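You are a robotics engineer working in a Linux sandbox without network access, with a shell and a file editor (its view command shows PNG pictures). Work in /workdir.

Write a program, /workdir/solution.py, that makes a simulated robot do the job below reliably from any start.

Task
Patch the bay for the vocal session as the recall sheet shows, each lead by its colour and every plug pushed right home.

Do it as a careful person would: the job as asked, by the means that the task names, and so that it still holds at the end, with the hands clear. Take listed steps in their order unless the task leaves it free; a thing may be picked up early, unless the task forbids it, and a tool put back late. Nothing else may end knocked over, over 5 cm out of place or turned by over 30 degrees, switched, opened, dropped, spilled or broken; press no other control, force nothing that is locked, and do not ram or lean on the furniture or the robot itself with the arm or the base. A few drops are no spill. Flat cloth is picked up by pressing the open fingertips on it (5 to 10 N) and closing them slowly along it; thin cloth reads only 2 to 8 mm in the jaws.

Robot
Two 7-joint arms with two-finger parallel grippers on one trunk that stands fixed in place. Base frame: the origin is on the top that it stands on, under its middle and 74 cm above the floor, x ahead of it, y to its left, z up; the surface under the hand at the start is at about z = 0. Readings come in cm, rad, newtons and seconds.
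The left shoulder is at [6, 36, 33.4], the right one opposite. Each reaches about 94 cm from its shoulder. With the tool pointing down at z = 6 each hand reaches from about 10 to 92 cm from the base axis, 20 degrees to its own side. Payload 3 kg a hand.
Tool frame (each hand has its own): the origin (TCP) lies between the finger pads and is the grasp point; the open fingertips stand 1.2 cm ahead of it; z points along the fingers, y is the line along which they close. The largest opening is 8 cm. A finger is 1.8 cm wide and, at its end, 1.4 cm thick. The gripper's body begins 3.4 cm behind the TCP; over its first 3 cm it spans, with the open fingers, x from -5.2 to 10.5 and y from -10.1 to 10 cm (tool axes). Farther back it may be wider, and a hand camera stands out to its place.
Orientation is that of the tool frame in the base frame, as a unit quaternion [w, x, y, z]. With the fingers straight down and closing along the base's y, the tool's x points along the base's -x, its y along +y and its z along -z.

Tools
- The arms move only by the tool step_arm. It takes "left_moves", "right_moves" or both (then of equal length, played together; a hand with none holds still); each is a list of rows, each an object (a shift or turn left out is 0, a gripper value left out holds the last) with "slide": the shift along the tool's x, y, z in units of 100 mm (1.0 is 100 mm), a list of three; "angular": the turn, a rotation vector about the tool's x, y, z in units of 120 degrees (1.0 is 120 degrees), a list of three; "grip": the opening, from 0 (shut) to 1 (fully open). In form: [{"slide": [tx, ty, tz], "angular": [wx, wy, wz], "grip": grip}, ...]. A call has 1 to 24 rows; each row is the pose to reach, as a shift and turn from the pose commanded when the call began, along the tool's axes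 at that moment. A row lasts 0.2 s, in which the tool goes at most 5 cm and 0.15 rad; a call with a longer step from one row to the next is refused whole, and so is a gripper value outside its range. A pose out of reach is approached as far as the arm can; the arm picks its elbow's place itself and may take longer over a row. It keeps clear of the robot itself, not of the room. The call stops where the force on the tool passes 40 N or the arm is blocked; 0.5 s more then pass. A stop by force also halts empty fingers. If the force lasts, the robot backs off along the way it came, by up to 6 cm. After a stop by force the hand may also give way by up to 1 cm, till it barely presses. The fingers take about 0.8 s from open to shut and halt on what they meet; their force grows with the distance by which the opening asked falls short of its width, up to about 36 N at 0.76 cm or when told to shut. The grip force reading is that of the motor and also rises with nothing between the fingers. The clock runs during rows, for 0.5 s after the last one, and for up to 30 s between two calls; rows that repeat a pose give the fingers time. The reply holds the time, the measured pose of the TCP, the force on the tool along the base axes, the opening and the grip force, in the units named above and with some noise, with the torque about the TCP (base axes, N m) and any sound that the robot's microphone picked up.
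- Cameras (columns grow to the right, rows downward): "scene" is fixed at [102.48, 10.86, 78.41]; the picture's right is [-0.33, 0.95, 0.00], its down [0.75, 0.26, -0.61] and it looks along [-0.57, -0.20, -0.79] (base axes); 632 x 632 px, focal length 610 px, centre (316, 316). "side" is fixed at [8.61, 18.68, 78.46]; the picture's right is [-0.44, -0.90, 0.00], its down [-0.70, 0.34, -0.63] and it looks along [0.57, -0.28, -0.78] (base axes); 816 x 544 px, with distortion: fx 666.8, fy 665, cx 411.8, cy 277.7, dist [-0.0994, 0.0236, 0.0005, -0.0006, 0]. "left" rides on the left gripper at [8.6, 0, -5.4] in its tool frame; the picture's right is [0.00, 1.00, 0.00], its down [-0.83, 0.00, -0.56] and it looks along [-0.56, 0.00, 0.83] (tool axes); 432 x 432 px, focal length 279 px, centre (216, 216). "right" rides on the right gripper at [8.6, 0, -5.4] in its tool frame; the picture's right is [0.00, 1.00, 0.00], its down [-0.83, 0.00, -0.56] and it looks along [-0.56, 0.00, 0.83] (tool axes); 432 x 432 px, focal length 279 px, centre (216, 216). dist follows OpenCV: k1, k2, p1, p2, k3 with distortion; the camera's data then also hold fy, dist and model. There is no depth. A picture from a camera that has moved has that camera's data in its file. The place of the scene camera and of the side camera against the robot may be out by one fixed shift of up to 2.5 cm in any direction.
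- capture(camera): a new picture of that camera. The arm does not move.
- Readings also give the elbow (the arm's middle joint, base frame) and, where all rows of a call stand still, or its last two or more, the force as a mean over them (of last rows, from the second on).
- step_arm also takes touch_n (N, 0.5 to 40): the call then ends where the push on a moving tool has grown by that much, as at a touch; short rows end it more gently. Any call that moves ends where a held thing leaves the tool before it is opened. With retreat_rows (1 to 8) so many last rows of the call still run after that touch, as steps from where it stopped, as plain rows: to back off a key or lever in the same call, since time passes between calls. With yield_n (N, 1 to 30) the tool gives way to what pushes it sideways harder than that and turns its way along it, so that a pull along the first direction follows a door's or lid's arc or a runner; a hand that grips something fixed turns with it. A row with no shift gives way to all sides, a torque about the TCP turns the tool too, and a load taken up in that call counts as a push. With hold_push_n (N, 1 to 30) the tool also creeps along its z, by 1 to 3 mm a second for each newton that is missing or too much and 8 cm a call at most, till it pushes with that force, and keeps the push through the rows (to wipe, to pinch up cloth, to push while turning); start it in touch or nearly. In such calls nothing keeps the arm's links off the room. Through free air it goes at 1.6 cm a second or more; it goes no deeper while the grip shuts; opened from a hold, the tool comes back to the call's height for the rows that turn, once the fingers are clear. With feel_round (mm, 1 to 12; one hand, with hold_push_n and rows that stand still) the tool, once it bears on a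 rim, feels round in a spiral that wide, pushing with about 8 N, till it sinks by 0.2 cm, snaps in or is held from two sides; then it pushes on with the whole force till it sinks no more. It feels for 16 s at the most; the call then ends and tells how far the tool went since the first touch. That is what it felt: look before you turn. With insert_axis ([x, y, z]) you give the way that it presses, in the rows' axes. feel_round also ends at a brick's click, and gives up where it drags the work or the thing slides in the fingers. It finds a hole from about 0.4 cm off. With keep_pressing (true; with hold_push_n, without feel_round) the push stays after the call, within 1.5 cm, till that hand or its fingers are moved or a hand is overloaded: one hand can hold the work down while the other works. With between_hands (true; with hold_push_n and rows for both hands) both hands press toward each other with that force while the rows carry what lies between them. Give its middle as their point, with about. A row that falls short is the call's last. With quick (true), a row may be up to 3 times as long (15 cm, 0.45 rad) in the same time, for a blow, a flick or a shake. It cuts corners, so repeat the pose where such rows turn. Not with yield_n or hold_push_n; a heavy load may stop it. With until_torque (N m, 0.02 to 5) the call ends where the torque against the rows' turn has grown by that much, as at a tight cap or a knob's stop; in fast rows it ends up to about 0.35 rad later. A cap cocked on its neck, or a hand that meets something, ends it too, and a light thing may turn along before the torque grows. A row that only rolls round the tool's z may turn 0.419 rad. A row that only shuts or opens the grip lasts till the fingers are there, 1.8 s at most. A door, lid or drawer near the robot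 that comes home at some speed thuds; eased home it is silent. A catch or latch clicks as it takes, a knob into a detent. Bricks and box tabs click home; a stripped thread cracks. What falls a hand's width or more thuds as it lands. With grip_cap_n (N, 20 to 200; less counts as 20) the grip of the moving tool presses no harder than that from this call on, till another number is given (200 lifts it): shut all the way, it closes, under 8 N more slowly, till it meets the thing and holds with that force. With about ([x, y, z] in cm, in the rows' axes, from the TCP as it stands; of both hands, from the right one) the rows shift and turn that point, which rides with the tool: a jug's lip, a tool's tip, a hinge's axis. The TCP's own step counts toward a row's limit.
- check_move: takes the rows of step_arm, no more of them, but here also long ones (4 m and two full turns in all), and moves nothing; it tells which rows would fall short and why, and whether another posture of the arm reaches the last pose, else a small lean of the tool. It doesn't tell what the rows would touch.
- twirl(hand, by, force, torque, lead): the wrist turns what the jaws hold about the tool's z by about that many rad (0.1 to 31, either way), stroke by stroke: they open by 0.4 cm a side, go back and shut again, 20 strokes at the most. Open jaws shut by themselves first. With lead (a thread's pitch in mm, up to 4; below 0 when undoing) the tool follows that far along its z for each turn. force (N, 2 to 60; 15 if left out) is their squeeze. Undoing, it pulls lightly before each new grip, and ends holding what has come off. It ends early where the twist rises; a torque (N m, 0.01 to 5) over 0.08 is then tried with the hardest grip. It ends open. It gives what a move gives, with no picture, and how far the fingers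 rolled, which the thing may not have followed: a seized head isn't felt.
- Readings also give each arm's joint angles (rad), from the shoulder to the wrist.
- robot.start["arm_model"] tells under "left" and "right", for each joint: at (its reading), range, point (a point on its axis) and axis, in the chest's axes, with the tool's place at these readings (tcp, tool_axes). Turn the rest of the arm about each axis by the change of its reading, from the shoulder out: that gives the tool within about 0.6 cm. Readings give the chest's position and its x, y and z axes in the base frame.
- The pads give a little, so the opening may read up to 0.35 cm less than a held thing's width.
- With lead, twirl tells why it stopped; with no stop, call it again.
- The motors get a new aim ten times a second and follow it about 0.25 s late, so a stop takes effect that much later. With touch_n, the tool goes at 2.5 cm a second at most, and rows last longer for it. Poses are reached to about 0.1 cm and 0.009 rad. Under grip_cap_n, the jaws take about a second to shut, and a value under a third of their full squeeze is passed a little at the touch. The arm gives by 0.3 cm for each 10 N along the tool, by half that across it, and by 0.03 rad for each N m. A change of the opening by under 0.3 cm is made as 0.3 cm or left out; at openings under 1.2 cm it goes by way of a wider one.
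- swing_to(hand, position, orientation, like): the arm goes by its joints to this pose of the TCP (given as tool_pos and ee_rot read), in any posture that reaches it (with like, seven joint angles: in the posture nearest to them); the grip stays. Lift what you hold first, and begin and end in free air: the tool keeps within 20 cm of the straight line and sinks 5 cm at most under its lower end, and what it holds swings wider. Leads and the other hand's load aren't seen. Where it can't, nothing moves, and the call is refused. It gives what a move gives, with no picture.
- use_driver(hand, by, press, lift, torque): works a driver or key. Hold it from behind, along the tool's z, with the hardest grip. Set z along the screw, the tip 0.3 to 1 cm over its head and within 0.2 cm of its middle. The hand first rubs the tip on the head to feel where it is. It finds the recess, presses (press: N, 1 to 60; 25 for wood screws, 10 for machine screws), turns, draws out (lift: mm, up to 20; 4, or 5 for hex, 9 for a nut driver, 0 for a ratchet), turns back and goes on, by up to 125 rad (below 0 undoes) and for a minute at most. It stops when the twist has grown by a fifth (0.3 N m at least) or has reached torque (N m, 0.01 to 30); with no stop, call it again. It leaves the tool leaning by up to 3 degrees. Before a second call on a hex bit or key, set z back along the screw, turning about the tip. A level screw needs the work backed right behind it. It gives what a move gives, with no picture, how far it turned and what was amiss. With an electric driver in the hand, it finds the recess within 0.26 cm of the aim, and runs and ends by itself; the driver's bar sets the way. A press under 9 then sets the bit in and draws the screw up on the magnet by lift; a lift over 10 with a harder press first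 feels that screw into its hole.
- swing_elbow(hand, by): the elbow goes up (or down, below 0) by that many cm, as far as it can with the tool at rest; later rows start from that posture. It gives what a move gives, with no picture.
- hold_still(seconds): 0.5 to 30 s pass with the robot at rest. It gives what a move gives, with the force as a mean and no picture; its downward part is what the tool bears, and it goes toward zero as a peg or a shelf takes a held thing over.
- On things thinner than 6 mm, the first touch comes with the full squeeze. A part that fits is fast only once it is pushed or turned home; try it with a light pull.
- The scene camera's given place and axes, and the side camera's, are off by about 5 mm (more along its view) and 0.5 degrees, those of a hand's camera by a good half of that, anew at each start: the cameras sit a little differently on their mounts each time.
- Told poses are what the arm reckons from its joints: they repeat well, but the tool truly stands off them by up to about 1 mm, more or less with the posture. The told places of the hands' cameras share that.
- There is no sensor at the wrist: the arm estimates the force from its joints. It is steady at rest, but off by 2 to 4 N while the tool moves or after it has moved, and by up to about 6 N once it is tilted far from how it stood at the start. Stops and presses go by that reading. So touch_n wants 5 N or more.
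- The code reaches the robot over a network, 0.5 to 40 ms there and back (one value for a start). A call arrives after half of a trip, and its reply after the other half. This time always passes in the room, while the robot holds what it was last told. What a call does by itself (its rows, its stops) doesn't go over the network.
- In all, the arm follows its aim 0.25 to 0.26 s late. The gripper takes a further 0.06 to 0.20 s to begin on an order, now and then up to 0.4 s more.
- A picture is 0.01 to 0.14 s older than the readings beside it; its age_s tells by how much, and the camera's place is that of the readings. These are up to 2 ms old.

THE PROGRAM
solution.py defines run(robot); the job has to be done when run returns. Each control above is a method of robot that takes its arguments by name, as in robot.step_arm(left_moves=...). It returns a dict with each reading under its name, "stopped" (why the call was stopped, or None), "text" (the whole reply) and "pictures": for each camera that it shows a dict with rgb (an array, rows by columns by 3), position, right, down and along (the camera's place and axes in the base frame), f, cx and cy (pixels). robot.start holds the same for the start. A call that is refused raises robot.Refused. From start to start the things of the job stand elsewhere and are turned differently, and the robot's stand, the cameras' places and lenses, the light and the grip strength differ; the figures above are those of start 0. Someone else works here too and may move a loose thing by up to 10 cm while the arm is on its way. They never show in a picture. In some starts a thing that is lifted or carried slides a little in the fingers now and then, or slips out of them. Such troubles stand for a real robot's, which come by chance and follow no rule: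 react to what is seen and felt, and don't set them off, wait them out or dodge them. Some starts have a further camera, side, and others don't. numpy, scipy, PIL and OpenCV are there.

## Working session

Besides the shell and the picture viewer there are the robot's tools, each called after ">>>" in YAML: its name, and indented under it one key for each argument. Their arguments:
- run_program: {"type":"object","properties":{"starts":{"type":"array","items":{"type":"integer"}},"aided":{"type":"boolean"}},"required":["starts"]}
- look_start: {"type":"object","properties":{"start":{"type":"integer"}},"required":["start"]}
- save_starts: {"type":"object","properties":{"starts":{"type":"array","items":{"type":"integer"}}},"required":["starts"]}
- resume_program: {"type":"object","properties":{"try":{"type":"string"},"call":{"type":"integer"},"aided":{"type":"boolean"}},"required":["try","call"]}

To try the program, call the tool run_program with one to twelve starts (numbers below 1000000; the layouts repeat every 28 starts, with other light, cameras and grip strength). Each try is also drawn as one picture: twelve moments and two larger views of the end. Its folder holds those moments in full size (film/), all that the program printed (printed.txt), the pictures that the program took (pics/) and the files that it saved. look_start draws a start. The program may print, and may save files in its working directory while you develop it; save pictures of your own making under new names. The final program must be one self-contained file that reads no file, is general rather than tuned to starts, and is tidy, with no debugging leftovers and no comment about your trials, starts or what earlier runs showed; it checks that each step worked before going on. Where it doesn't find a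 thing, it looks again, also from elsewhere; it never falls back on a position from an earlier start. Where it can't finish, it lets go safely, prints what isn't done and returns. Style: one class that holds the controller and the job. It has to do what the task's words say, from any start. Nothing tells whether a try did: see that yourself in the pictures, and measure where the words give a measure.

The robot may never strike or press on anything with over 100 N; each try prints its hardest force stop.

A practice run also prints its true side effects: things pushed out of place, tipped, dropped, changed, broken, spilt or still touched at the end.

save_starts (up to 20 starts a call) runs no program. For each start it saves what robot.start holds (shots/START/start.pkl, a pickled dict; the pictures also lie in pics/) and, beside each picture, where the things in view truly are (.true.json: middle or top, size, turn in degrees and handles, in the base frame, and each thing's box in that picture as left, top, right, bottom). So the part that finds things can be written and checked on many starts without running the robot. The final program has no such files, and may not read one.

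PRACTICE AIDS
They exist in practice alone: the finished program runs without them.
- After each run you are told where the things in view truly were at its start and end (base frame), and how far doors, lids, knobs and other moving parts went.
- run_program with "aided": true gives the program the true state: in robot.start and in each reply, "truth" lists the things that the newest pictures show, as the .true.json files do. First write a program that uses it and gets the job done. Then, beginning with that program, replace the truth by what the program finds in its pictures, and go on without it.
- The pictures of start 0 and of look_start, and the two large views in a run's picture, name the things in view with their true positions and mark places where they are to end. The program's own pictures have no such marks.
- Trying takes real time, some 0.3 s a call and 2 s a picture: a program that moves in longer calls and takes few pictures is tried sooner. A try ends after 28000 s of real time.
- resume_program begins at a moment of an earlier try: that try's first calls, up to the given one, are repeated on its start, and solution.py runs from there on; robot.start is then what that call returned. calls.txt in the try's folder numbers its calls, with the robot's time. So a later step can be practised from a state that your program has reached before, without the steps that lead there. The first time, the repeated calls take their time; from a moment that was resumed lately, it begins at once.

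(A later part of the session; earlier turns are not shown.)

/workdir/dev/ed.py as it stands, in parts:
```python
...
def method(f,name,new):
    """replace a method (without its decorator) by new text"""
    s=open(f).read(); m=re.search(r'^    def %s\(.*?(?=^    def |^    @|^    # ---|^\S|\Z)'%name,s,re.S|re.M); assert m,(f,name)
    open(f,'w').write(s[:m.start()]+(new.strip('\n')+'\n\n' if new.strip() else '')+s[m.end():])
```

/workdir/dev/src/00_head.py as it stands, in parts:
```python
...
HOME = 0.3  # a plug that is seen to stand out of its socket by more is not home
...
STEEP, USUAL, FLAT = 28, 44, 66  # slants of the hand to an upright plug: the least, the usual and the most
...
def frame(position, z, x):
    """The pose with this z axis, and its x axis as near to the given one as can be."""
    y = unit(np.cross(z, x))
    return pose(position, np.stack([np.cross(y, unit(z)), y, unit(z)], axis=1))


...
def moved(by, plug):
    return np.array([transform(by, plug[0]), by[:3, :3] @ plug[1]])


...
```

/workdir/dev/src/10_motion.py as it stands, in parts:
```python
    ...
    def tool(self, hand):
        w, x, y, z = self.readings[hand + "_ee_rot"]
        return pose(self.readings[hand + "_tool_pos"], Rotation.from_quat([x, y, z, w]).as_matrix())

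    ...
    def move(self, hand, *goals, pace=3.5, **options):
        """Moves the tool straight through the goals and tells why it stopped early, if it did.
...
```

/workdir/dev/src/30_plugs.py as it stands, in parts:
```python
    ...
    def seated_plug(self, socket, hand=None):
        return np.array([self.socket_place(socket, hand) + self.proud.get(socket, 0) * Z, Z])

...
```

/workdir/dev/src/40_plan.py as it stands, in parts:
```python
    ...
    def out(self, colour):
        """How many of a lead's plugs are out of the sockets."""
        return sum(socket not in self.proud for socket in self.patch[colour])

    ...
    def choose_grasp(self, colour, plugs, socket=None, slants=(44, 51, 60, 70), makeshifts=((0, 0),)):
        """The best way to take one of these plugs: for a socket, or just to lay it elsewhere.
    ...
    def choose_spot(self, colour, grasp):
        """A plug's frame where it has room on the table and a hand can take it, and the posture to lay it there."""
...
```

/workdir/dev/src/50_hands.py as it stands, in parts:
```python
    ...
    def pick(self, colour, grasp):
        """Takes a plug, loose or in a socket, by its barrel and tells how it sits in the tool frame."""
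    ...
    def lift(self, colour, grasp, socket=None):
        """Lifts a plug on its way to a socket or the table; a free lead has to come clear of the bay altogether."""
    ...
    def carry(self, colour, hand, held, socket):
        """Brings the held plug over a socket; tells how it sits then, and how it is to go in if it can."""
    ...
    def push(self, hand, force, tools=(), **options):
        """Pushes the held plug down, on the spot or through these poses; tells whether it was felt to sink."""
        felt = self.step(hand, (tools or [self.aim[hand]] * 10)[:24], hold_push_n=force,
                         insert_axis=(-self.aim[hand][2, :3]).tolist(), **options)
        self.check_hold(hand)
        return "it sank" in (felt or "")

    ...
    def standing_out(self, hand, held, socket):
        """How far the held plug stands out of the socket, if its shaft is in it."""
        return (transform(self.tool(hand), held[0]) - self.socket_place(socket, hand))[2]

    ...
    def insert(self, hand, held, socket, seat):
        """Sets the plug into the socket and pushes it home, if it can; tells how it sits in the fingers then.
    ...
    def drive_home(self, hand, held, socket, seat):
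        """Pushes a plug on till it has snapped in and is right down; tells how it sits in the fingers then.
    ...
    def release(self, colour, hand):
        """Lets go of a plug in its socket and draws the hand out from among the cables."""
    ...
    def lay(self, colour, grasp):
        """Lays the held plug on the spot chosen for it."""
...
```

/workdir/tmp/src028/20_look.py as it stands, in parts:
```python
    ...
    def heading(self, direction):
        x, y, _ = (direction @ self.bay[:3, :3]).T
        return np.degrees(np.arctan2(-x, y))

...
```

```bash
cd /workdir/dev; cat src/10_motion.py
```

```text
    # ---------------------------------------------------------------- kinematics

    def arm_model(self, hand):
        model = self.robot.start["arm_model"][hand]
        chest = pose(self.readings["chest position"], np.transpose(self.readings["chest axes"]))
        low, high = np.transpose(model["range"])
        return SimpleNamespace(at=np.array(model["at"]), low=low, high=high,
                               points=transform(chest, np.array(model["point"])),
                               axes=unit(np.array(model["axis"]) @ chest[:3, :3].T),
                               tool=chest @ pose(model["tcp"], np.transpose(model["tool_axes"])))

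    def forward(self, hand, angles):
        """Tool poses, joint places and joint axes for rows of joint angles."""
        arm = self.arms[hand]
        link = np.tile(np.eye(4), (len(angles), 1, 1))
        step = link.copy()
        places, axes = [], []
        for point, axis, change in zip(arm.points, arm.axes, (angles - arm.at).T):
            places.append(link[:, :3, :3] @ point + link[:, :3, 3])
            axes.append(link[:, :3, :3] @ axis)
            step[:, :3, :3] = Rotation.from_rotvec(change[:, None] * axis).as_matrix()
            step[:, :3, 3] = point - step[:, :3, :3] @ point
            link = link @ step
        return link @ arm.tool, np.stack(places, axis=1), np.stack(axes, axis=1)

    def postures(self, hand, tools, seeds=None):
        """Joint angles for each tool pose and how awkward they are (inf: out of reach)."""
        arm = self.arms[hand]
        centre, half = (arm.low + arm.high) / 2, (arm.high - arm.low) / 2
        angles = np.zeros((len(tools), 7)) + (arm.at if seeds is None else seeds)
        for k in range(45):
            now, places, axes = self.forward(hand, angles)
            error = np.hstack([(tools - now)[:, :3, 3] / 30, rotation_vector(tools @ inv(now))])
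            jacobian = np.concatenate([np.cross(axes, now[:, None, :3, 3] - places) / 30, axes], axis=2)
            used = (angles - centre) / half
            ease = -0.1 * (used + 6 * used ** 5) * (10 <= k < 37)
            wanted = error - np.einsum("nj,nji->ni", ease, jacobian)
            gram = jacobian.transpose(0, 2, 1) @ jacobian + 2e-3 * np.eye(6)
            change = ease + (jacobian @ np.linalg.solve(gram, wanted[..., None]))[..., 0]
            angles += change / np.maximum(abs(change).max(axis=1, keepdims=True) / 0.5, 1)
            if seeds is None and k < 10:
                angles[:, :6] = np.clip(angles, arm.low, arm.high)[:, :6]
                angles[:, 6] = (angles[:, 6] - centre[6] + np.pi) % (2 * np.pi) + centre[6] - np.pi
            else:
                angles = np.clip(angles, arm.low, arm.high)
        margin = (half - abs(angles - centre)).min(axis=1)
        length = norm(arm.points[3] - arm.points[0]) + norm(arm.points[5] - arm.points[3])
        slack = length - norm(places[:, 5] - places[:, 0], axis=1)
        gap = self.arm_gap(hand, places)
        cost = 3 * (ramp(margin, 0.7, 0) ** 2 + ramp(slack, 7, 0) ** 2 + ramp(gap, 5, 0) ** 2)
        usable = (norm(error, axis=1) < 3e-3) & (margin > 0.13) & (slack > 1.2) & (gap > 0.5)
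        return angles, np.where(usable, cost, np.inf)

    # ---------------------------------------------------------------- clearances

    def room_gap(self, points, bay_box=BAY_BOX):
        """Distance of points from the table, the bay, the sheet and the rest of the room."""
        gaps = [points[..., 2]] + [box_gap(points, box) for box in ROOM_BOXES]
        for place, box in ((self.bay, bay_box), (self.bay, WALL_BOX), (self.sheet, SHEET_BOX)):
            if place is not None:
                gaps.append(box_gap(transform(inv(place), points), box))
        return np.min(gaps, axis=0)

    def hand_gap(self, tools, opening, bay_box=BAY_BOX):
        points = np.concatenate([box_points(box, 0.6 if box[1, 2] > 0 else 3) for box in hand_boxes(opening)])
        return self.room_gap(transform(tools, points), bay_box).min(axis=1)

    def elbow_gap(self, places):
        """Clearance of the elbow, which is wider than the links, from the room."""
        shoulder, elbow, wrist = places[:, [0, 3, 5]].transpose(1, 0, 2)
        across = 4 * unit(np.cross(elbow - shoulder, wrist - elbow))
        return self.room_gap(np.array([elbow - across, elbow + across])).min(axis=0) - LINK_R

    def arm_gap(self, hand, places):
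        """Clearance of an arm's links from the room and from where the other arm parks."""
        ends = places[:, [2, 3, 5, 6]]
        links = np.concatenate([ends[:, :-1] + t * np.diff(ends, axis=1) for t in np.linspace(0, 1, 6)], axis=1)
        other = box_gap(links * [1, -1 if hand == "left" else 1, 1], PARK_BOX)
        return np.minimum(np.minimum(self.room_gap(links), other).min(axis=1) - LINK_R, self.elbow_gap(places))

    def crowding(self, tools, opening, own):
        """How much the hand at each pose presses on plugs other than its own, and on their cables."""
        plugs = [self.seated_plug(socket) for socket in self.proud] + sum(self.loose.values(), [])
        along, radius, weight = PLUG_BALLS
        cost = np.zeros(len(tools))
        for plug in plugs:
            if norm(middle(plug) - middle(own)) > 1.2:
                balls = transform(inv(tools), plug[0] + along[:, None] * plug[1])
                gaps = np.min([box_gap(balls, box) for box in hand_boxes(opening)], axis=0) - radius
                cost += ramp(gaps, 0.5, -0.5) ** 2 @ weight
        return cost

    # ---------------------------------------------------------------- motion

    def call(self, control, **arguments):
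        """Uses a control of the robot and tells why it stopped early, if it did."""
        try:
            reply = getattr(self.robot, control)(**arguments)
        except self.robot.Refused as refusal:
            raise LookupError(f"{control} was refused: {refusal}") from None
        self.readings.update(reply)
        self.sounds += str(reply.get("heard") or "")
        return reply["stopped"]

    def tool(self, hand):
        w, x, y, z = self.readings[hand + "_ee_rot"]
        return pose(self.readings[hand + "_tool_pos"], Rotation.from_quat([x, y, z, w]).as_matrix())

    def joints(self, hand):
        return np.array(self.readings[hand + "_joint angles"])

    def opening(self, hand):
        return self.readings[hand + "_gripper_width"]

    def elbow_room(self, hand):
        return self.elbow_gap(self.forward(hand, self.joints(hand)[None])[1])[0]

    def step(self, hand, tools, opening=None, **options):
        """Takes the tool through these poses in one call and tells why it stopped early, if it did."""
        rows = [{"slide": (change[:3, 3] / 10).tolist(),
                 "angular": (np.degrees(rotation_vector(change)) / 120).tolist(),
                 **({} if opening is None else {"grip": opening / 8})}
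                for change in inv(self.aim[hand]) @ tools]
        stopped = self.call("step_arm", **{hand + "_moves": rows}, **options)
        error = inv(tools[-1]) @ self.tool(hand)
        short = max(norm(error[:3, 3]), 8 * norm(rotation_vector(error)))
        give = 0 if stopped or "hold_push_n" in options else 0.3 + 0.04 * norm(self.readings[hand + "_contact_force"])
        self.aim[hand] = tools[-1] if short < give else self.tool(hand)
        return FELL_SHORT if ("blocked" in stopped if stopped else short > 2) else stopped

    def move(self, hand, *goals, pace=3.5, **options):
        """Moves the tool straight through the goals and tells why it stopped early, if it did.

        The arm picks its elbow's place itself, so the calls get shorter as the elbow's room does.
        """
        self.parked.discard(hand)
        while goals:
            path, room = straight_path(self.aim[hand], goals, pace), self.elbow_room(hand)
            rows = int(np.clip(room / pace, 1, 24))
            stopped, goals = self.step(hand, path[:rows], **options), path[rows:]
            if stopped:
                return stopped
            if self.elbow_room(hand) < min(2, room - 0.3):
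                self.call("swing_elbow", hand=hand, by=15)
            if goals and self.elbow_room(hand) < min(0, room - 0.1):
                return FELL_SHORT
        return None

    def move_freely(self, hand, *goals, **options):
        stopped = self.move(hand, *goals, **options)
        if stopped:
            raise RuntimeError(stopped)

    def snags(self, hand, *goals, force=SNAG, **options):
        """Moves gently and tells whether the hand or its lead caught on something."""
        return self.move(hand, *goals, touch_n=force, **{"pace": 1.5, **options}) not in (None, FELL_SHORT)

    def shifted(self, hand, by):
        return pose(by) @ self.aim[hand]

    def wrist_relief(self, hand):
        """A roll of the tool that takes the last joint away from the end of its range."""
        angle, arm = self.joints(hand)[6], self.arms[hand]
        roll = np.clip(angle, arm.low[6] + 1, arm.high[6] - 1) - angle
        return turn(arm.axes[6] @ arm.tool[:3, :3], np.degrees(roll))

    def set_fingers(self, hand, opening):
        self.step(hand, [self.aim[hand]], opening)

    def way_gaps(self, hand, start, end):
        """Clearances along the way from one posture to another, the cables' arches included."""
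        tools, places, _ = self.forward(hand, np.linspace(start, end, 16))
        hand_gap = self.hand_gap(tools, 8, CABLE_BOX if self.proud else BAY_BOX)
        return np.minimum(np.minimum(hand_gap, self.arm_gap(hand, places) + 2), 4)

    def route(self, hand, goal):
        """The postures to swing through so as to reach the goal posture through free air."""
        def free(first, last):
            gaps = self.way_gaps(hand, first, last)
            return (gaps > np.linspace(gaps[0], gaps[-1], len(gaps)) - 1).all()

        start = self.joints(hand)
        if free(start, goal):
            return [goal]
        seeds = start + np.clip(self.random.uniform(-0.3, 1.3, (160, 1)), 0, 1) * (goal - start)
        shifts = self.random.uniform([-15, -5, 0], [10, 20, 30], (len(seeds), 3))
        tools = np.array([pose(by) for by in shifts]) @ self.forward(hand, seeds)[0]
        vias, costs = self.postures(hand, tools, seeds)
        costs += abs(vias - start).sum(axis=1) + abs(vias - goal).sum(axis=1)
        costs[self.hand_gap(tools, 8, CABLE_BOX) < 3] = np.inf
        firsts, lasts = [], []
        for via in vias[np.argsort(costs)[:np.isfinite(costs).sum()]]:
            reached, leads_on = free(start, via), free(via, goal)
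            if reached and leads_on:
                return [via, goal]
            firsts += [via] * int(reached)
            lasts += [via] * int(leads_on)
        for first, last in itertools.product(firsts[:20], lasts[:20]):
            if free(first, last):
                return [first, last, goal]
        raise LookupError("no free way for the arm")

    def swing(self, hand, postures, splits=2):
        """Goes by the joints from posture to posture; a leg that is refused is split in two."""
        for angles in postures:
            tool = self.forward(hand, angles[None])[0][0]
            x, y, z, w = Rotation.from_matrix(tool[:3, :3]).as_quat().tolist()
            try:
                stopped = self.call("swing_to", hand=hand, position=tool[:3, 3].tolist(),
                                    orientation=[w, x, y, z], like=angles.tolist())
            except LookupError:
                if not splits:
                    raise
                self.swing(hand, [(self.joints(hand) + angles) / 2, angles], splits - 1)
                continue
            self.parked.discard(hand)
            self.aim[hand] = self.tool(hand) if stopped else frame(tool[:3, 3], tool[:3, 2], tool[:3, 0])
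            if stopped:
                raise RuntimeError(stopped)

    def park(self, hand):
        """Takes the hand out of the way, high in front of its own shoulder."""
        if hand not in self.parked:
            tool = frame(PARK_PLACE * [1, 1 if hand == "left" else -1, 1], -Z, -X)
            self.swing(hand, self.route(hand, self.postures(hand, tool[None])[0][0]))
            self.parked.add(hand)

    def travel(self, hand, goal):
        """Takes an empty hand to a posture, with the other hand out of the way."""
        self.park(HANDS[hand == "left"])
        self.swing(hand, self.route(hand, goal))

    def glide(self, hand, goal):
        """Takes a loaded hand to a posture, with the tool's place close to a straight line."""
        seeds = np.linspace(self.joints(hand), goal, 7)
        tools = self.forward(hand, seeds)[0]
        line = np.linspace(tools[0, :3, 3], tools[-1, :3, 3], len(tools))
        bulge = norm(tools[:, :3, 3] - line, axis=1).max()
        tools[:, :3, 3] = line
        angles, cost = self.postures(hand, tools, seeds)
        stops = [2, 4] if bulge > 6 else [3] if bulge > 2 else []
        self.swing(hand, [angles[stop] for stop in stops if np.isfinite(cost[stop])] + [goal])
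```

```bash
cd /workdir/dev; cat src/30_plugs.py
```

```text
    # ---------------------------------------------------------------- seeing plugs

    @staticmethod
    def likeness(plugs, view, margin=0.16):
        """How well each plug's outline fits the view's colour map, compared this far in and outside."""
        points, normals = outline(plugs, view.camera[:3, 3])
        inner, outer = (sample(view.map, project(view, points + way * normals)) for way in (-margin, margin))
        return (inner - outer)[:, ~METAL].mean(axis=1) - 0.25 * inner[:, METAL].mean(axis=1)

    @staticmethod
    def edginess(plugs, view):
        """How much of each plug's outline lies on edges of any colour."""
        points, normals = outline(plugs, view.camera[:3, 3])
        margin = max(0.07, 1.2 / pixels_per_cm(view, plugs[0, 0]))
        inner, outer = (sample(view.shades, project(view, points + way * normals)) for way in (-margin, margin))
        in_picture = np.minimum(inner, outer).min(axis=2) > 2
        return (np.tanh(norm(inner - outer, axis=2) / 0.6) * in_picture).mean(axis=1)

    def fit(self, plugs, views, edges=0.5):
        """How well each plug fits the views; the edges count by this share, the colour by the rest."""
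        return np.mean([edges * self.edginess(plugs, view) + (1 - edges) * self.likeness(plugs, view)
                        for view in views], axis=0)

    @staticmethod
    def mark(view, colour, place):
        """Gives a view its map of this colour, for plugs near this place."""
        view.map = colour_map(view, colour, pixels_per_cm(view, place)) * view.clear
        return view

    @staticmethod
    def varied(plug, values, up, pivot=BARREL / 2):
        """The plug shifted (sideways, up, along) and tilted (sideways, up) about a point of its barrel."""
        up, side, along = frame(plug[0], plug[1], up)[:3, :3].T
        axis = unit(along + values[:, 3:5] @ [side, up])
        centre = plug[0] + pivot * along + values[:, :3] @ [side, up, along]
        return np.stack([centre - pivot * axis, axis], axis=1)

    def refine(self, plug, views, edges):
        """The best fitting plug near this one, and its fit; with just one view it keeps its height."""
        free, up = (1, X + Y + 1e-3 * Z) if len(views) > 1 else (0, Z)
        values, _ = self.climb(lambda values: self.fit(self.varied(plug, values, up), views, edges),
                               np.zeros(5), [0.2, 0.2 * free, 0.3, 0.12, 0.12 * free], count=150)
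        plugs = self.varied(plug, values[None], up)
        return plugs[0], self.fit(plugs, views)[0]

    def search(self, colour, views, centre, extent, height=0):
        """Loose plugs of a colour round a place, flat on the table or anyhow up to a height."""
        scales = [pixels_per_cm(self.mark(view, colour, centre), centre) for view in views]
        steps = np.arange(-extent, extent, 0.3)
        places = lattice(centre[0] + steps, centre[1] + steps, BARREL_R + np.arange(0, height + 0.1, 0.35))
        blob = np.min([sample(blur(view.map, 0.4 * scale) - 0.6 * blur(view.map, 1.3 * scale), project(view, places))
                       for view, scale in zip(views, scales)], axis=0)
        places = places[np.argsort(-blob)[:(blob > 0.25).sum()]]
        places = places[self.vacant(places, views)]
        places = places[np.sort(np.unique(np.round(places / 0.7), axis=0, return_index=True)[1])[:400]]
        turns = np.arange(130) * 2.4 if height else np.radians(np.arange(0, 360, 12))
        rise = np.linspace(-0.3, 1, 130) if height else 0 * turns
        axes = np.column_stack([np.sqrt(1 - rise ** 2) * np.cos(turns), np.sqrt(1 - rise ** 2) * np.sin(turns), rise])
        rough = []
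        for place in places:
            plugs = np.stack([place - BARREL / 2 * axes, axes], axis=1)
            fits = np.mean([self.likeness(plugs, view, 0.3) for view in views], axis=0)
            fits *= plugs[:, 0, 2] - SHAFT * rise > -1
            rough.append((plugs[fits.argmax()], fits.max()))
        found = []
        for plug, _ in self.distinct(rough, 0.25)[:6]:
            for start in (plug, np.array([plug[0] + BARREL * plug[1], -plug[1]])):
                plug, fit = self.refine(start, views, 0.2)
                if self.room_gap(plug[0] - SHAFT * plug[1]) > -0.6 and self.room_gap(middle(plug)) > 0.3:
                    found.append((plug, fit))
        return self.distinct(found, 0.3)

    def vacant(self, places, views):
        """Which places could hold a loose plug's barrel and are in sight of all the views."""
        free = np.ones(len(places), bool)
        for view, share in itertools.product(views, np.linspace(0, 0.4, 9)):
            free &= self.room_gap(places + share * (view.camera[:3, 3] - places)) > 0
        for socket in self.proud:
            free &= norm(places - middle(self.seated_plug(socket)) - 0.7 * Z, axis=1) > 2
        return free

    @staticmethod
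    def distinct(found, least):
        """The plugs that fit at least this well, best first and each only once."""
        kept = []
        for plug, fit in sorted(found, key=lambda item: -item[1]):
            if fit > least and all(norm(middle(plug) - middle(other)) > 1.2 for other, _ in kept):
                kept.append((plug, fit))
        return kept

    def survey(self, colours):
        """Looks over the table from above and notes where the plugs of these colours lie."""
        found = {colour: [] for colour in colours}
        for place in ((0, 14), (19, 12), (-19, 12), (8, 26), (-12, 26), (24, -2), (-24, -2), (33, 16)):
            centre = transform(self.bay, np.array([*place, -BAY_HEIGHT]))
            missing = [colour for colour in colours if len(self.distinct(found[colour], LIKELY)) < self.out(colour)]
            heading = self.random.uniform(0, 60)
            for view in self.views_of(centre, [(heading, 80, 32), (90, 60, 34)], 1 if missing else 0):
                for colour in missing:
                    found[colour] += self.search(colour, [view], centre, 22)
        for colour in colours:
            self.loose[colour] = [plug for plug, _ in self.distinct(found[colour], DOUBTFUL)[:self.out(colour)]]

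    def find(self, colour, centre, extent, height):
        """Notes where a lead's loose plugs are, from pictures of a place from several sides."""
        views, found, target = [], [], centre
        for side in ((35, 42, 20), (-30, 42, 20), (5, 65, 20), (85, 55, 22), (-80, 55, 22), (140, 65, 26),
                     (-140, 65, 26), (0, 80, 32)):
            for view in self.views_of(target, [side], 1):
                for earlier in views[-2:]:
                    found += self.search(colour, [earlier, view], centre, extent, height)
                views.append(view)
                found = self.distinct([self.refine(plug, self.best_views(plug, views), 0.75)
                                       for plug, _ in self.distinct(found, 0.4)[:5]], 0.35)
            fits = [fit for _, fit in found[:self.out(colour)] if fit > DOUBTFUL]
            if min(fits, default=0) > SURE or len(views) > 2 and min(fits, default=1) > LIKELY or len(views) == 5:
                break
            target = middle(found[0][0]) if fits else centre
        found = [self.settled(plug) for plug, _ in self.distinct(found, LIKELY)]
        beyond = [plug for plug in self.loose[colour] if found and norm(middle(plug) - centre) > extent]
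        self.loose[colour] = (found + beyond)[:self.out(colour)]
        return self.loose[colour]

    def best_views(self, plug, views):
        return sorted(views, key=lambda view: self.fit(plug[None], [view])[0])[-3:]

    @staticmethod
    def settled(plug):
        """A plug that seems to lie on the table, laid exactly on it."""
        if abs(plug[1, 2]) > 0.2 or middle(plug)[2] > BARREL_R + 0.25:
            return plug
        return np.array([[*plug[0, :2], BARREL_R], unit(plug[1] * [1, 1, 0])])

    def confirm(self, colour, hand, plug, side):
        """The plug as seen from just before the grasp, coming from this side, unless the bay hides it."""
        def score(values):
            return self.fit(self.varied(plug, values, side), [view], 0.5 if HUES[colour] else 1)

        view = self.look(hand)
        if not self.vacant(middle(plug)[None], [view])[0]:
            return plug
        view.map = colour_map(view, colour, pixels_per_cm(view, plug[0]))
        grid = lattice(np.arange(-0.8, 0.81, 0.08), [0], np.arange(-1, 1.1, 0.1), [-0.1, 0, 0.1], [0])
        values, fit = self.climb(score, grid[score(grid).argmax()], [0.06, 0, 0.1, 0.05, 0])
        if fit < 0.45:
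            raise RuntimeError("the plug is no longer where it was seen")
        values[2] *= ramp(abs(unit(plug[0] - view.camera[:3, 3]) @ plug[1]), 0.95, 0.7)  # unsure if seen end on
        return self.varied(plug, values[None], side)[0]

    def held_plug(self, hand, held, trust=0.022, floor=None):
        """Measures anew how the plug sits in the tool frame; it takes this much to doubt its former slant.

        The plug's outline has an edge on it and none just inside it, unlike the clutter behind.
        A floor (a point and a normal in the tool frame) is one on which its tip was felt to stand.
        """
        def score(values):
            plugs = self.varied(expected, values, side, 2.4)
            points, normals = outline(plugs, view.camera[:3, 3], PLUG_END)
            shades = np.array([sample(view.shades, project(view, points + way * normals))
                               for way in (0.04, -0.04, -0.14, -0.22)])
            on, inside = np.log1p(norm(shades[::2] - shades[1::2], axis=3) / 0.15).mean(axis=2)
            doubt = np.log1p((values / [0.08, 0.1, 0.3, 0.02, 0.06]) ** 2) @ [0.03, 0.05 + trust, 0.03, 0.03, trust]
            if floor is not None:
                point, normal = moved(view.tool, floor)
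                doubt += 0.08 * np.log1p(((([1, GIVE - SHAFT] @ plugs - point) @ normal) / 0.1) ** 2)
            return on - inside - doubt

        view = self.look(hand)
        self.check_hold(hand)
        expected, side = moved(view.tool, held), view.tool[:3, :3] @ (X - Z)
        grid = lattice([0], np.arange(-0.3, 0.31, 0.15), np.arange(-1.2, 1.2, 0.04), [0], np.arange(-0.6, 0.62, 0.04))
        values, _ = self.climb(score, grid[score(grid).argmax()], [0.04, 0.08, 0.04, 0.012, 0.04])
        return moved(inv(view.tool), self.varied(expected, values[None], side, 2.4)[0])

    def seated_plug(self, socket, hand=None):
        return np.array([self.socket_place(socket, hand) + self.proud.get(socket, 0) * Z, Z])

    def socket_of(self, plug):
        return next((socket for socket in self.proud if np.allclose(plug, self.seated_plug(socket))), None)

    def seating(self, colour, socket, view):
        """How far a picture shows the plug to stand out of its socket, and how surely."""
        place = self.socket_place(socket, view.name)
        self.mark(view, colour, place)
        values = lattice([-0.1, 0, 0.1], [0], np.arange(-0.4, SHAFT - 0.4, 0.04), [0], [0])
        plugs = self.varied(np.array([place, Z]), values, view.camera[:3, 3] - place)
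        fits = self.likeness(plugs, view, 0.08) + self.likeness(plugs, view, 0.2)
        return values[fits.argmax(), 2], fits.max() / 2

    def seen_empty(self, socket, view):
        """Whether a picture shows the socket's dark hole amid its bright nut."""
        ring = np.array([self.direction(heading) for heading in range(0, 360, 30)])
        mouth = self.socket_place(socket, view.name) - NUT * Z
        value = blur(view.raw.min(axis=2), 0.6) * view.clear + 10
        hole, nut = (sample(value, project(view, mouth + radius * ring)) for radius in (0.1, 0.5))
        return nut.min() > 1.8 * hole.mean()

    def inspect(self):
        """Checks the plugs from several sides; one that snapped home is so unless it is seen not to be."""
        colours = {socket: colour for colour in self.patch for socket in self.patch[colour]}
        heights, empty = {socket: [] for socket in colours}, set()
        for side in ((20, 30, 24), (-20, 35, 24), (60, 35, 27), (0, 55, 25), (-100, 50, 27), (180, 70, 28),
                     (120, 45, 29)):
            unsure = [self.socket_place(socket) for socket in set(self.proud) - empty
                      if len(heights[socket]) < 2 or np.median(heights[socket]) > HOME]
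            if unsure:
                for view in self.views_of(np.mean(unsure, axis=0) + Z, [side], 1):
                    for socket, colour in colours.items():
                        height, fit = self.seating(colour, socket, view)
                        if self.seen_empty(socket, view):
                            empty.add(socket)
                        elif fit > 0.5:
                            heights[socket].append(height)
        for socket, seen in heights.items():
            home = self.proud.get(socket) == 0
            if len(seen) >= 2 + (socket in empty):
                if not home or min(seen) > HOME:
                    self.proud[socket] = max(np.median(seen), HOME)
            elif socket in empty:
                self.proud.pop(socket, None)
        self.jammed &= set(self.proud)
```

```bash
cd /workdir/dev; cat dbg.py; cat e16.py; cat p4.py; cat ed.py; cat off.py
```

```text
# ======================= development harness
import pickle, time, traceback, builtins
np.set_printoptions(precision=2, suppress=True, linewidth=200)
_log = open("log.txt", "w", buffering=1)
def log(*a): builtins.print(*a, file=_log)
class Proxy:
    def __init__(s, r): s.r = r; s.start = r.start; s.Refused = r.Refused; s.n = 0; s.truth = None
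    def __getattr__(s, name):
        def f(**kw):
            try: o = getattr(s.r, name)(**kw)
            except s.Refused as e:
                log('   REFUSED', name, e); raise
            s.n += 1; s.truth = o.get('truth')
            h = kw.get('hand') or ('left' if 'left_moves' in kw else 'right' if 'right_moves' in kw else None)
            if 'feel_round' in kw: log('   raw', o['stopped'])
            if h:
                st = (o['stopped'] or '').split(';')[0].split('): ')[-1].replace('it sank and bears again, or is held from two sides', 'sank').replace('the force on the tool passed its limit', 'FORCE').split('(')[0][:70]
                extra = ' '.join(fmt(v) if 'went' in k else f'{k}={v}' for k, v in o.items() if 'sound' in k or 'heard' in k or 'went' in k)
                loud = st or extra or norm(o[h + '_contact_force']) > 9
                log((' * ' if loud else '   ') + '#%d' % s.n, name[:2], h[0], fmt(o[h + '_tool_pos']), 'F%.0f' % norm(o[h + '_contact_force']), 'w%.2f' % o[h + '_gripper_width'],
                    st, extra, '| t%.0f' % o['time_s'], np.round(o[h + '_joint angles'], 1).tolist())
            return o
        return f
def fmt(v):
    if isinstance(v, np.ndarray): return str(np.round(v[:3, 2:].T if v.shape == (4, 4) else v, 2).tolist()).replace(' ', '') if v.size <= 16 else 'arr'
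    if isinstance(v, SimpleNamespace):
        if hasattr(v, 'raw'): return 'v%d' % v.n
        if hasattr(v, 'hold'): return 'G(%s s%.0f c%.0f/%.0f at%s side%s)' % (v.hand[0], np.degrees(np.arccos(v.hold[2, 2])), v.cost, v.crowding, fmt(v.plug[0].round(1)), fmt(v.side.round(1)))
        return 'S(h%.0f c%.0f%s)' % (v.heading, getattr(v, 'cost', 0), ' staged' * bool(v.staged))
    if isinstance(v, (list, tuple)): return '(' + ','.join(fmt(x) for x in v) + ')'
    if isinstance(v, dict): return '{' + ' '.join(f'{fmt(k)}:{fmt(x)}' for k, x in v.items()) + '}'
    if isinstance(v, (float, np.floating)): return '%.2f' % v
    return str(v)
def state(j): return {k: getattr(j, k) for k in ('arms', 'grey', 'correction', 'mount', 'bay', 'bay_for', 'sheet', 'patch', 'proud', 'loose', 'parked', 'aim')}
def true_plugs(j, colour):
    return ' '.join('%.1f,%.1f,%.1f/%d' % (*t['centre'], t.get('tilt')) for t in j.robot.truth or [] if t['name'] == f'{colour} jack plug')
def held_str(h): return 'p%.0f(%.2f,%.2f,%.2f)' % (np.degrees(np.arctan2(-h[1][0], -h[1][2])), *h[0])
def trace(name, before=False):
    if not hasattr(PatchJob, name): return
    static = isinstance(PatchJob.__dict__[name], staticmethod); g = getattr(PatchJob, name)
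    def f(self, *a, **k):
        c = next((x for x in a if isinstance(x, str) and x in HUES), None)
        if name == 'advance': self.colour = c
        if name == 'held_plug': c = self.colour
        if name == 'reach': log('< reach', fmt(a[1]), getattr(a[1], 'socket', ''))
        if before:
            log('>', name, c or '', '#%d' % self.robot.n, 'v%d' % (self.nv + 1))
            pickle.dump(state(self), open('s%03d.pkl' % self.robot.n, 'wb'))
        try: r = g(*a, **k) if static else g(self, *a, **k)
        except Exception as e:
            if not hasattr(e, 'told'): log('! ', name, 'failed:', str(e)[:110] if type(e) in (RuntimeError, LookupError) else traceback.format_exc())
            e.told = 1; raise
        T = 'TRUE ' + true_plugs(self, c) if c and self.robot.truth else ''
        if name == 'held_plug': log('< held v%d' % self.nv, held_str(a[1]), '->', held_str(r), T)
        elif name == 'confirm': log(('< ' if abs(r - a[2]).max() > 0.25 else '   ') + 'confirm v%d' % self.nv, 'moved', fmt(r - a[2]))
        elif name == 'inspect': log('< inspect v%d' % self.nv, ' '.join('%s:%.2f' % ('12345678ABCDEFGH'[8 * s[0] + s[1]], p) for s, p in sorted(self.proud.items())), 'TRUE off:', ' '.join('%s%.1f' % (t['name'][0], t['centre'][2] - 5.4) for t in self.robot.truth or [] if 'plug' in t['name'] and t['centre'][2] > 2 and t['centre'][2] != 5.4))
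        elif name in ('search', 'seating', 'choose_seat', 'choose_grasp'): log('  ', name, fmt(a), '->', fmt(r))
        elif name == 'choose_relay': log('< choose_relay', fmt(r), r and fmt(r.spot))
        elif name == 'carry': log('< carry', fmt(r[1]))
        elif r is not None and name != 'reach': log('<', name, fmt(r), T if name == 'find' else '')
        return r
    setattr(PatchJob, name, f)
_as_view = PatchJob.as_view
def as_view(self, name, picture):
    v = _as_view(self, name, picture); v.n = self.nv = getattr(self, 'nv', -1) + 1
    d = {k: x for k, x in vars(v).items() if k not in ('raw', 'rgb', 'clear', 'shades', 'map')}
    d['png'] = cv2.imencode('.png', v.raw)[1]; d['truth'] = self.robot.truth; d['state'] = state(self)
    pickle.dump(d, open('v%03d.pkl' % v.n, 'wb')); log('   view v%d' % v.n, name)
    return v
PatchJob.as_view = as_view
_adjust = PatchJob.adjust
def adjust(self, hand, seen):
    _adjust(self, hand, seen); c = self.correction[hand]
    log('calib', hand, [len(s[1]) for s in seen], c[:3, 3], np.degrees(rotation_vector(c)), 'bay', self.bay[:3, 3], np.degrees(rotation_vector(self.bay))[2].round(2), 'grey', self.grey[hand])
PatchJob.adjust = adjust
for n in ('spot_bay', 'sheet_pose', 'search', 'held_plug', 'seating', 'confirm', 'choose_grasp', 'choose_seat', 'choose_relay', 'choose_with_room', 'carry', 'find', 'inspect', 'insert', 'release', 'reach'): trace(n)
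for n in ('advance', 'recover', 'relay', 'survey', 'reseat', 'replug', 'make_room', 'unhook'): trace(n, True)
_look_at = PatchJob.look_at
def look_at(self, *a, **k):
    try: return _look_at(self, *a, **k)
    except (RuntimeError, LookupError) as e:
        log('!  look_at', fmt(a), e); raise
PatchJob.look_at = look_at
def run(robot):
    t = time.time(); j = PatchJob(Proxy(robot))
    try: j.work()
    except Exception: log(traceback.format_exc())
    log('END', fmt(j.proud), '%.0fs' % (time.time() - t))
def resumed(robot, path):
    j = PatchJob.__new__(PatchJob); j.robot = Proxy(robot); j.nv = -1
    j.__dict__.update(pickle.load(open('/workdir/runs/' + path, 'rb')))
    j.readings = dict(robot.start); j.random = np.random.default_rng(0); j.aim = {h: j.tool(h) for h in HANDS}
    j.jammed = set(); j.detours = Counter(); j.sounds = ''; j.setbacks = dict.fromkeys(HUES, 0)
    return j

def run(robot):
    j = PatchJob(Proxy(robot)); c = j.colour = 'orange'
    try:
        j.prepare(0); j.survey(list(j.patch))
        plugs = j.locate(c); rear, front = j.patch[c]
        g = j.choose_grasp(c, plugs, front); h = g.hand
        held = j.pick(c, g); j.lift(c, g, front); held, seat = j.carry(c, h, held, front)
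        for tilt, dx, dy, F in ((0,0,0,7),(0,0,.15,7),(0,0,-.15,7),(0,0,.25,7),(0,0,-.25,7),(0,.2,0,7),(0,0,.4,7),(0,0,-.55,7),(0,0,1,7),(0,0,-1.2,7),(12,0,1,7),(12,0,0,7),(-12,0,0,7),(12,0,1,10),(20,0,1.5,7)):
            tip = j.socket_place(front, h)
            lean = pose(tip + [dx, dy, 0]) @ turn(X, tilt) @ pose(-tip)
            over, close = (pose(gap * Z) @ lean @ j.seat_pose(h, held, front, seat.heading, SHAFT) for gap in (0.8, 0.15))
            j.move(h, over, close, pace=0.5, touch_n=15)
            j.step(h, [j.aim[h]] * 10, hold_push_n=F, insert_axis=(-j.aim[h][2, :3]).tolist())
            if not (tilt or dx or dy): log(j.readings['text'])
            d = (j.tool(h) - close)[:3, 3] + 0.15 * Z
            j.move(h, j.shifted(h, (1 - d[2]) * Z), j.seat_pose(h, held, front, seat.heading, SHAFT + 1), pace=0.5)
            j.look(h)
            log('EXP', tilt, dx, dy, F, 'went', d, true_plugs(j, c))
        j.move(h, j.seat_pose(h, held, front, seat.heading, SHAFT + 1.1))
        held = j.held_plug(h, held)
        j.insert(h, held, front, seat); j.release(c, h)
        for k in range(4):
            plugs = j.locate(c); log('EXP', k, true_plugs(j, c), fmt(plugs))
            g = j.choose_grasp(c, plugs, rear); h = g.hand
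            held = j.pick(c, g); origin, q = j.aim[h], j.joints(h)
            j.lift(c, g, rear); up, qu = j.aim[h], j.joints(h)
            held, seat = j.carry(c, h, held, rear)
            s = j.seat_pose(h, held, rear, seat.heading)
            j.move(h, *(pose(by) @ s for by in j.lead_in(c, rear, seat.heading)[::-1]), pace=1.5)
            j.glide(h, qu)
            j.move(h, pose(5 * Z + 1.5 * Y) @ origin, pose(0.5 * Y + 0.3 * Z) @ origin, pace=1.5)
            j.set_fingers(h, 2.6); j.move(h, j.shifted(h, 9 * g.back), pace=1.5)
        log('EXP', 4, fmt(j.locate(c)), true_plugs(j, c))
        h = (set(HANDS) - j.parked).pop(); j.park(h)
        j.step(h, [j.shifted(h, k * 4.5 * X) for k in range(1, 17)]); log(j.readings['text']); log(j.readings.keys())
    except Exception: log(traceback.format_exc())
from off import *
j=job(); vars(j).update(pickle.load(open('/workdir/runs/019_start23/s637.pkl','rb')))
for c in j.loose: j.loose[c]=[]
for x in (58,48):
 for y in (-14.5,-13.5,-12.5,-11.5,-9):
  row=[]
  for a in (-30,-10,0,15,165,180,200):
    p=np.array([[x,y,.69],[np.cos(np.radians(a)),np.sin(np.radians(a)),0]])
    if j.room_gap(p[0]+3.8*p[1]+Z)<.3 or j.room_gap(p[0]-3*p[1]+Z)<.3: row.append('   x   '); continue
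    j.loose['yellow']=[p]; t=time.time(); g=j.choose_relay('yellow',[p])
    row.append('none   ' if not g else 'c%2.0f o%.1f'%(g.cost,g.opening))
  print(x,y,' | '.join(row),'%.1fs'%(time.time()-t))
H='src/00_head.py'; M='src/10_motion.py'; L='src/20_look.py'; P='src/30_plugs.py'; N='src/40_plan.py'; D='src/50_hands.py'; T='src/90_tail.py'
import re
def sub(f,a,b):
    s=open(f).read(); assert s.count(a)==1,(f,a,s.count(a)); open(f,'w').write(s.replace(a,b))
def method(f,name,new):
    """replace a method (without its decorator) by new text"""
    s=open(f).read(); m=re.search(r'^    def %s\(.*?(?=^    def |^    @|^    # ---|^\S|\Z)'%name,s,re.S|re.M); assert m,(f,name)
    open(f,'w').write(s[:m.start()]+(new.strip('\n')+'\n\n' if new.strip() else '')+s[m.end():])
import pickle, glob, time, sys
from sol import *
from mont import mont
np.set_printoptions(precision=2, suppress=True, linewidth=200)
def job(start=0):
    o=pickle.load(open(f'/workdir/shots/{start%28}/start.pkl','rb'))
    return PatchJob(SimpleNamespace(start=o,Refused=KeyError))
def load(run,n,j=None,last=False):
    d=pickle.load(open(f'/workdir/runs/{run}/v{n:03d}.pkl','rb'))
    if j is None:
        j=job(); st=pickle.load(open(sorted(glob.glob(f'/workdir/runs/{run}/v*.pkl'))[-1],'rb'))['state'] if last else d['state']
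        vars(j).update(st)
    v=SimpleNamespace(**d); v.raw=cv2.imdecode(d['png'],1)
    return j,j.develop(v)
def show(v,plugs=(),k=2,gain=None,img=None):
    im=v.raw[:,:,::-1] if img is None else cv2.cvtColor((np.clip(img,0,1)*255).astype('u1'),cv2.COLOR_GRAY2BGR)
    im=cv2.resize(im,None,fx=k,fy=k,interpolation=cv2.INTER_CUBIC)
    if gain: im=cv2.convertScaleAbs(im,alpha=gain)
    for p in plugs:
        for uv in project(v,outline(np.array(p)[None],v.camera[:3,3])[0][0]): cv2.circle(im,tuple(int(x) for x in (uv+.5)*k),1,(255,0,255),-1)
    cv2.putText(im,'v%d %s'%(v.n,v.name),(3,22),0,.8,(0,255,255),2)
    return im
def truth(v,colour):
    return [t for t in v.truth or [] if t['name']==colour+' jack plug']
if __name__=='__main__':
    run=sys.argv[1]; ims=[]
    for a in sys.argv[4:]:
        lo,hi=(a.split('-')+[a])[:2]
        for n in range(int(lo),int(hi)+1):
            v=load(run,n)[1]; ims.append(show(v,gain=min(1.6,150/np.median(v.raw))))
    mont(ims,'/workdir/tmp/m.png',int(sys.argv[2]),int(sys.argv[3]))
```

```bash
cd /workdir/dev; cat > /tmp/e.py <<'EOF'
from ed import *
method(T,'reseat','''
    def reseat(self, colour, socket):
        """Pushes home a plug that stands out of its socket; failing that, it counts as jammed."""
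        self.jammed.add(socket)
        grasp = self.choose_grasp(colour, [self.seated_plug(socket)], slants=(STEEP, USUAL))
        if grasp is None:
            raise RuntimeError("no hand can push its plug home")
        held = self.pick(colour, grasp)
        self.proud[socket] = max(self.standing_out(grasp.hand, held, socket), HOME)
        self.push(grasp.hand, 30, feel_round=3)
        self.drive_home(grasp.hand, held, socket, SimpleNamespace(heading=self.heading(grasp.side), staged=False))
        if self.proud[socket]:
            raise RuntimeError("the plug would not go home")
        self.jammed.remove(socket)
        self.release(colour, grasp.hand)
''')
method(T,'plug_in','''
    def plug_in(self, colour, grasp):
        """Takes a plug and puts it home; a free lead is laid down again if that fails."""
        hand, socket, held = grasp.hand, grasp.socket, self.pick(colour, grasp)
        self.lift(colour, grasp, socket)
        for _ in range(3):
            held, seat = self.carry(colour, hand, held, socket)
            if seat is None:
                break
            held = self.insert(hand, held, socket, seat)
            if self.proud.get(socket) == 0:
                return self.release(colour, hand)
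            self.move(hand, *seat.way[::-1], pace=1.5)
        if self.out(colour) == 2:
            grasp.plug, grasp.hold = moved(self.tool(hand), held), inv(frame(held[0], -held[1], X - Z))
            grasp.spot, grasp.end_angles = self.choose_spot(colour, grasp)
            self.lay(colour, grasp)
        raise RuntimeError("the plug could not be set in as it was held")
''')
EOF
python3 /tmp/e.py 2>&1 || PYTHONPATH=. python3 /tmp/e.py; grep -h "< reach" ../runs/02[78]_*/log.txt | grep -o "G([lr] s[0-9]* c[0-9]*/" | sed 's/.*c//; s/\///' | sort -n | uniq -c | awk '{printf "%s:%s ", $2,$1}'; echo; grep -h "< reach" ../runs/02[78]_*/log.txt | grep -o "G([lr] s[0-9]*" | sort | uniq -c; cat p1.py
```

```text
Traceback (most recent call last):
  File "/tmp/e.py", line 1, in <module>
    from ed import *
ModuleNotFoundError: No module named 'ed'
1:2 2:5 3:24 4:39 5:36 6:19 7:29 8:27 9:46 10:28 11:12 12:17 13:19 14:6 15:6 16:3 17:8 18:7 19:3 20:4 21:1 22:2 23:5 24:1 25:2 26:1 27:2 28:2 29:4 30:4 31:2 32:1 33:2 36:2 38:1 39:1 40:1 41:2 45:1 100:1 
    217 G(l s44
      1 G(l s45
      6 G(l s51
      9 G(l s90
      3 G(r s28
     95 G(r s44
      7 G(r s45
      9 G(r s51
      8 G(r s70
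     23 G(r s90
from off import *
from p2 import setup
from multiprocessing import Pool
import json
def one(s):
    j=setup(s); out=[];t0=time.time()
    w=[t for f in glob.glob(f'../shots/{s}/pics/000_scene.true.json') for t in json.load(open(f))['things'] if 'white jack' in t['name']][0]
    j.loose['white']=[np.array([[w['centre'][0]+d,w['centre'][1]-9.7,.69],Y]) for d in (-2,2)]
    def G(g): return f'{g.hand[0]}{np.degrees(np.arccos(g.hold[2,2])):.0f}/c{g.cost:.0f}%s/%.0f'%(g.plug[0,:2].round(),j.heading(g.plug[1])) if g else 'NONE'
    for c in j.unfinished():
        r,f=j.patch[c]; pl=j.loose[c]
        if pl and (c in('yellow','red','purple')):
            g=cheapest(j.choose_first(c,p,pl) for p in pl)
            out.append(f'| {c[0]}:'+G(g)+('%s%d'%('RF'[g.socket[0]],g.heading) if g else ''))
            if g is None or g.cost>15:
                e=j.choose_relay(c,pl)
                out.append(('RELAY ' if e and (not g or e.cost+12<g.cost) else 'no ')+G(e)+('->%s/%.0f'%(e.spot[:2,3].round(),j.heading(-e.spot[:3,2])) if e else ''))
        j.loose[c]=[]; j.proud[f]=0; j.proud[r]=0
    return ' '.join([str(s),*out,'%.0fs'%(time.time()-t0)]).replace('[ ','[').replace('.','')
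for r in Pool(2).imap(one,map(int,sys.argv[1:])): print(r,flush=True)
```

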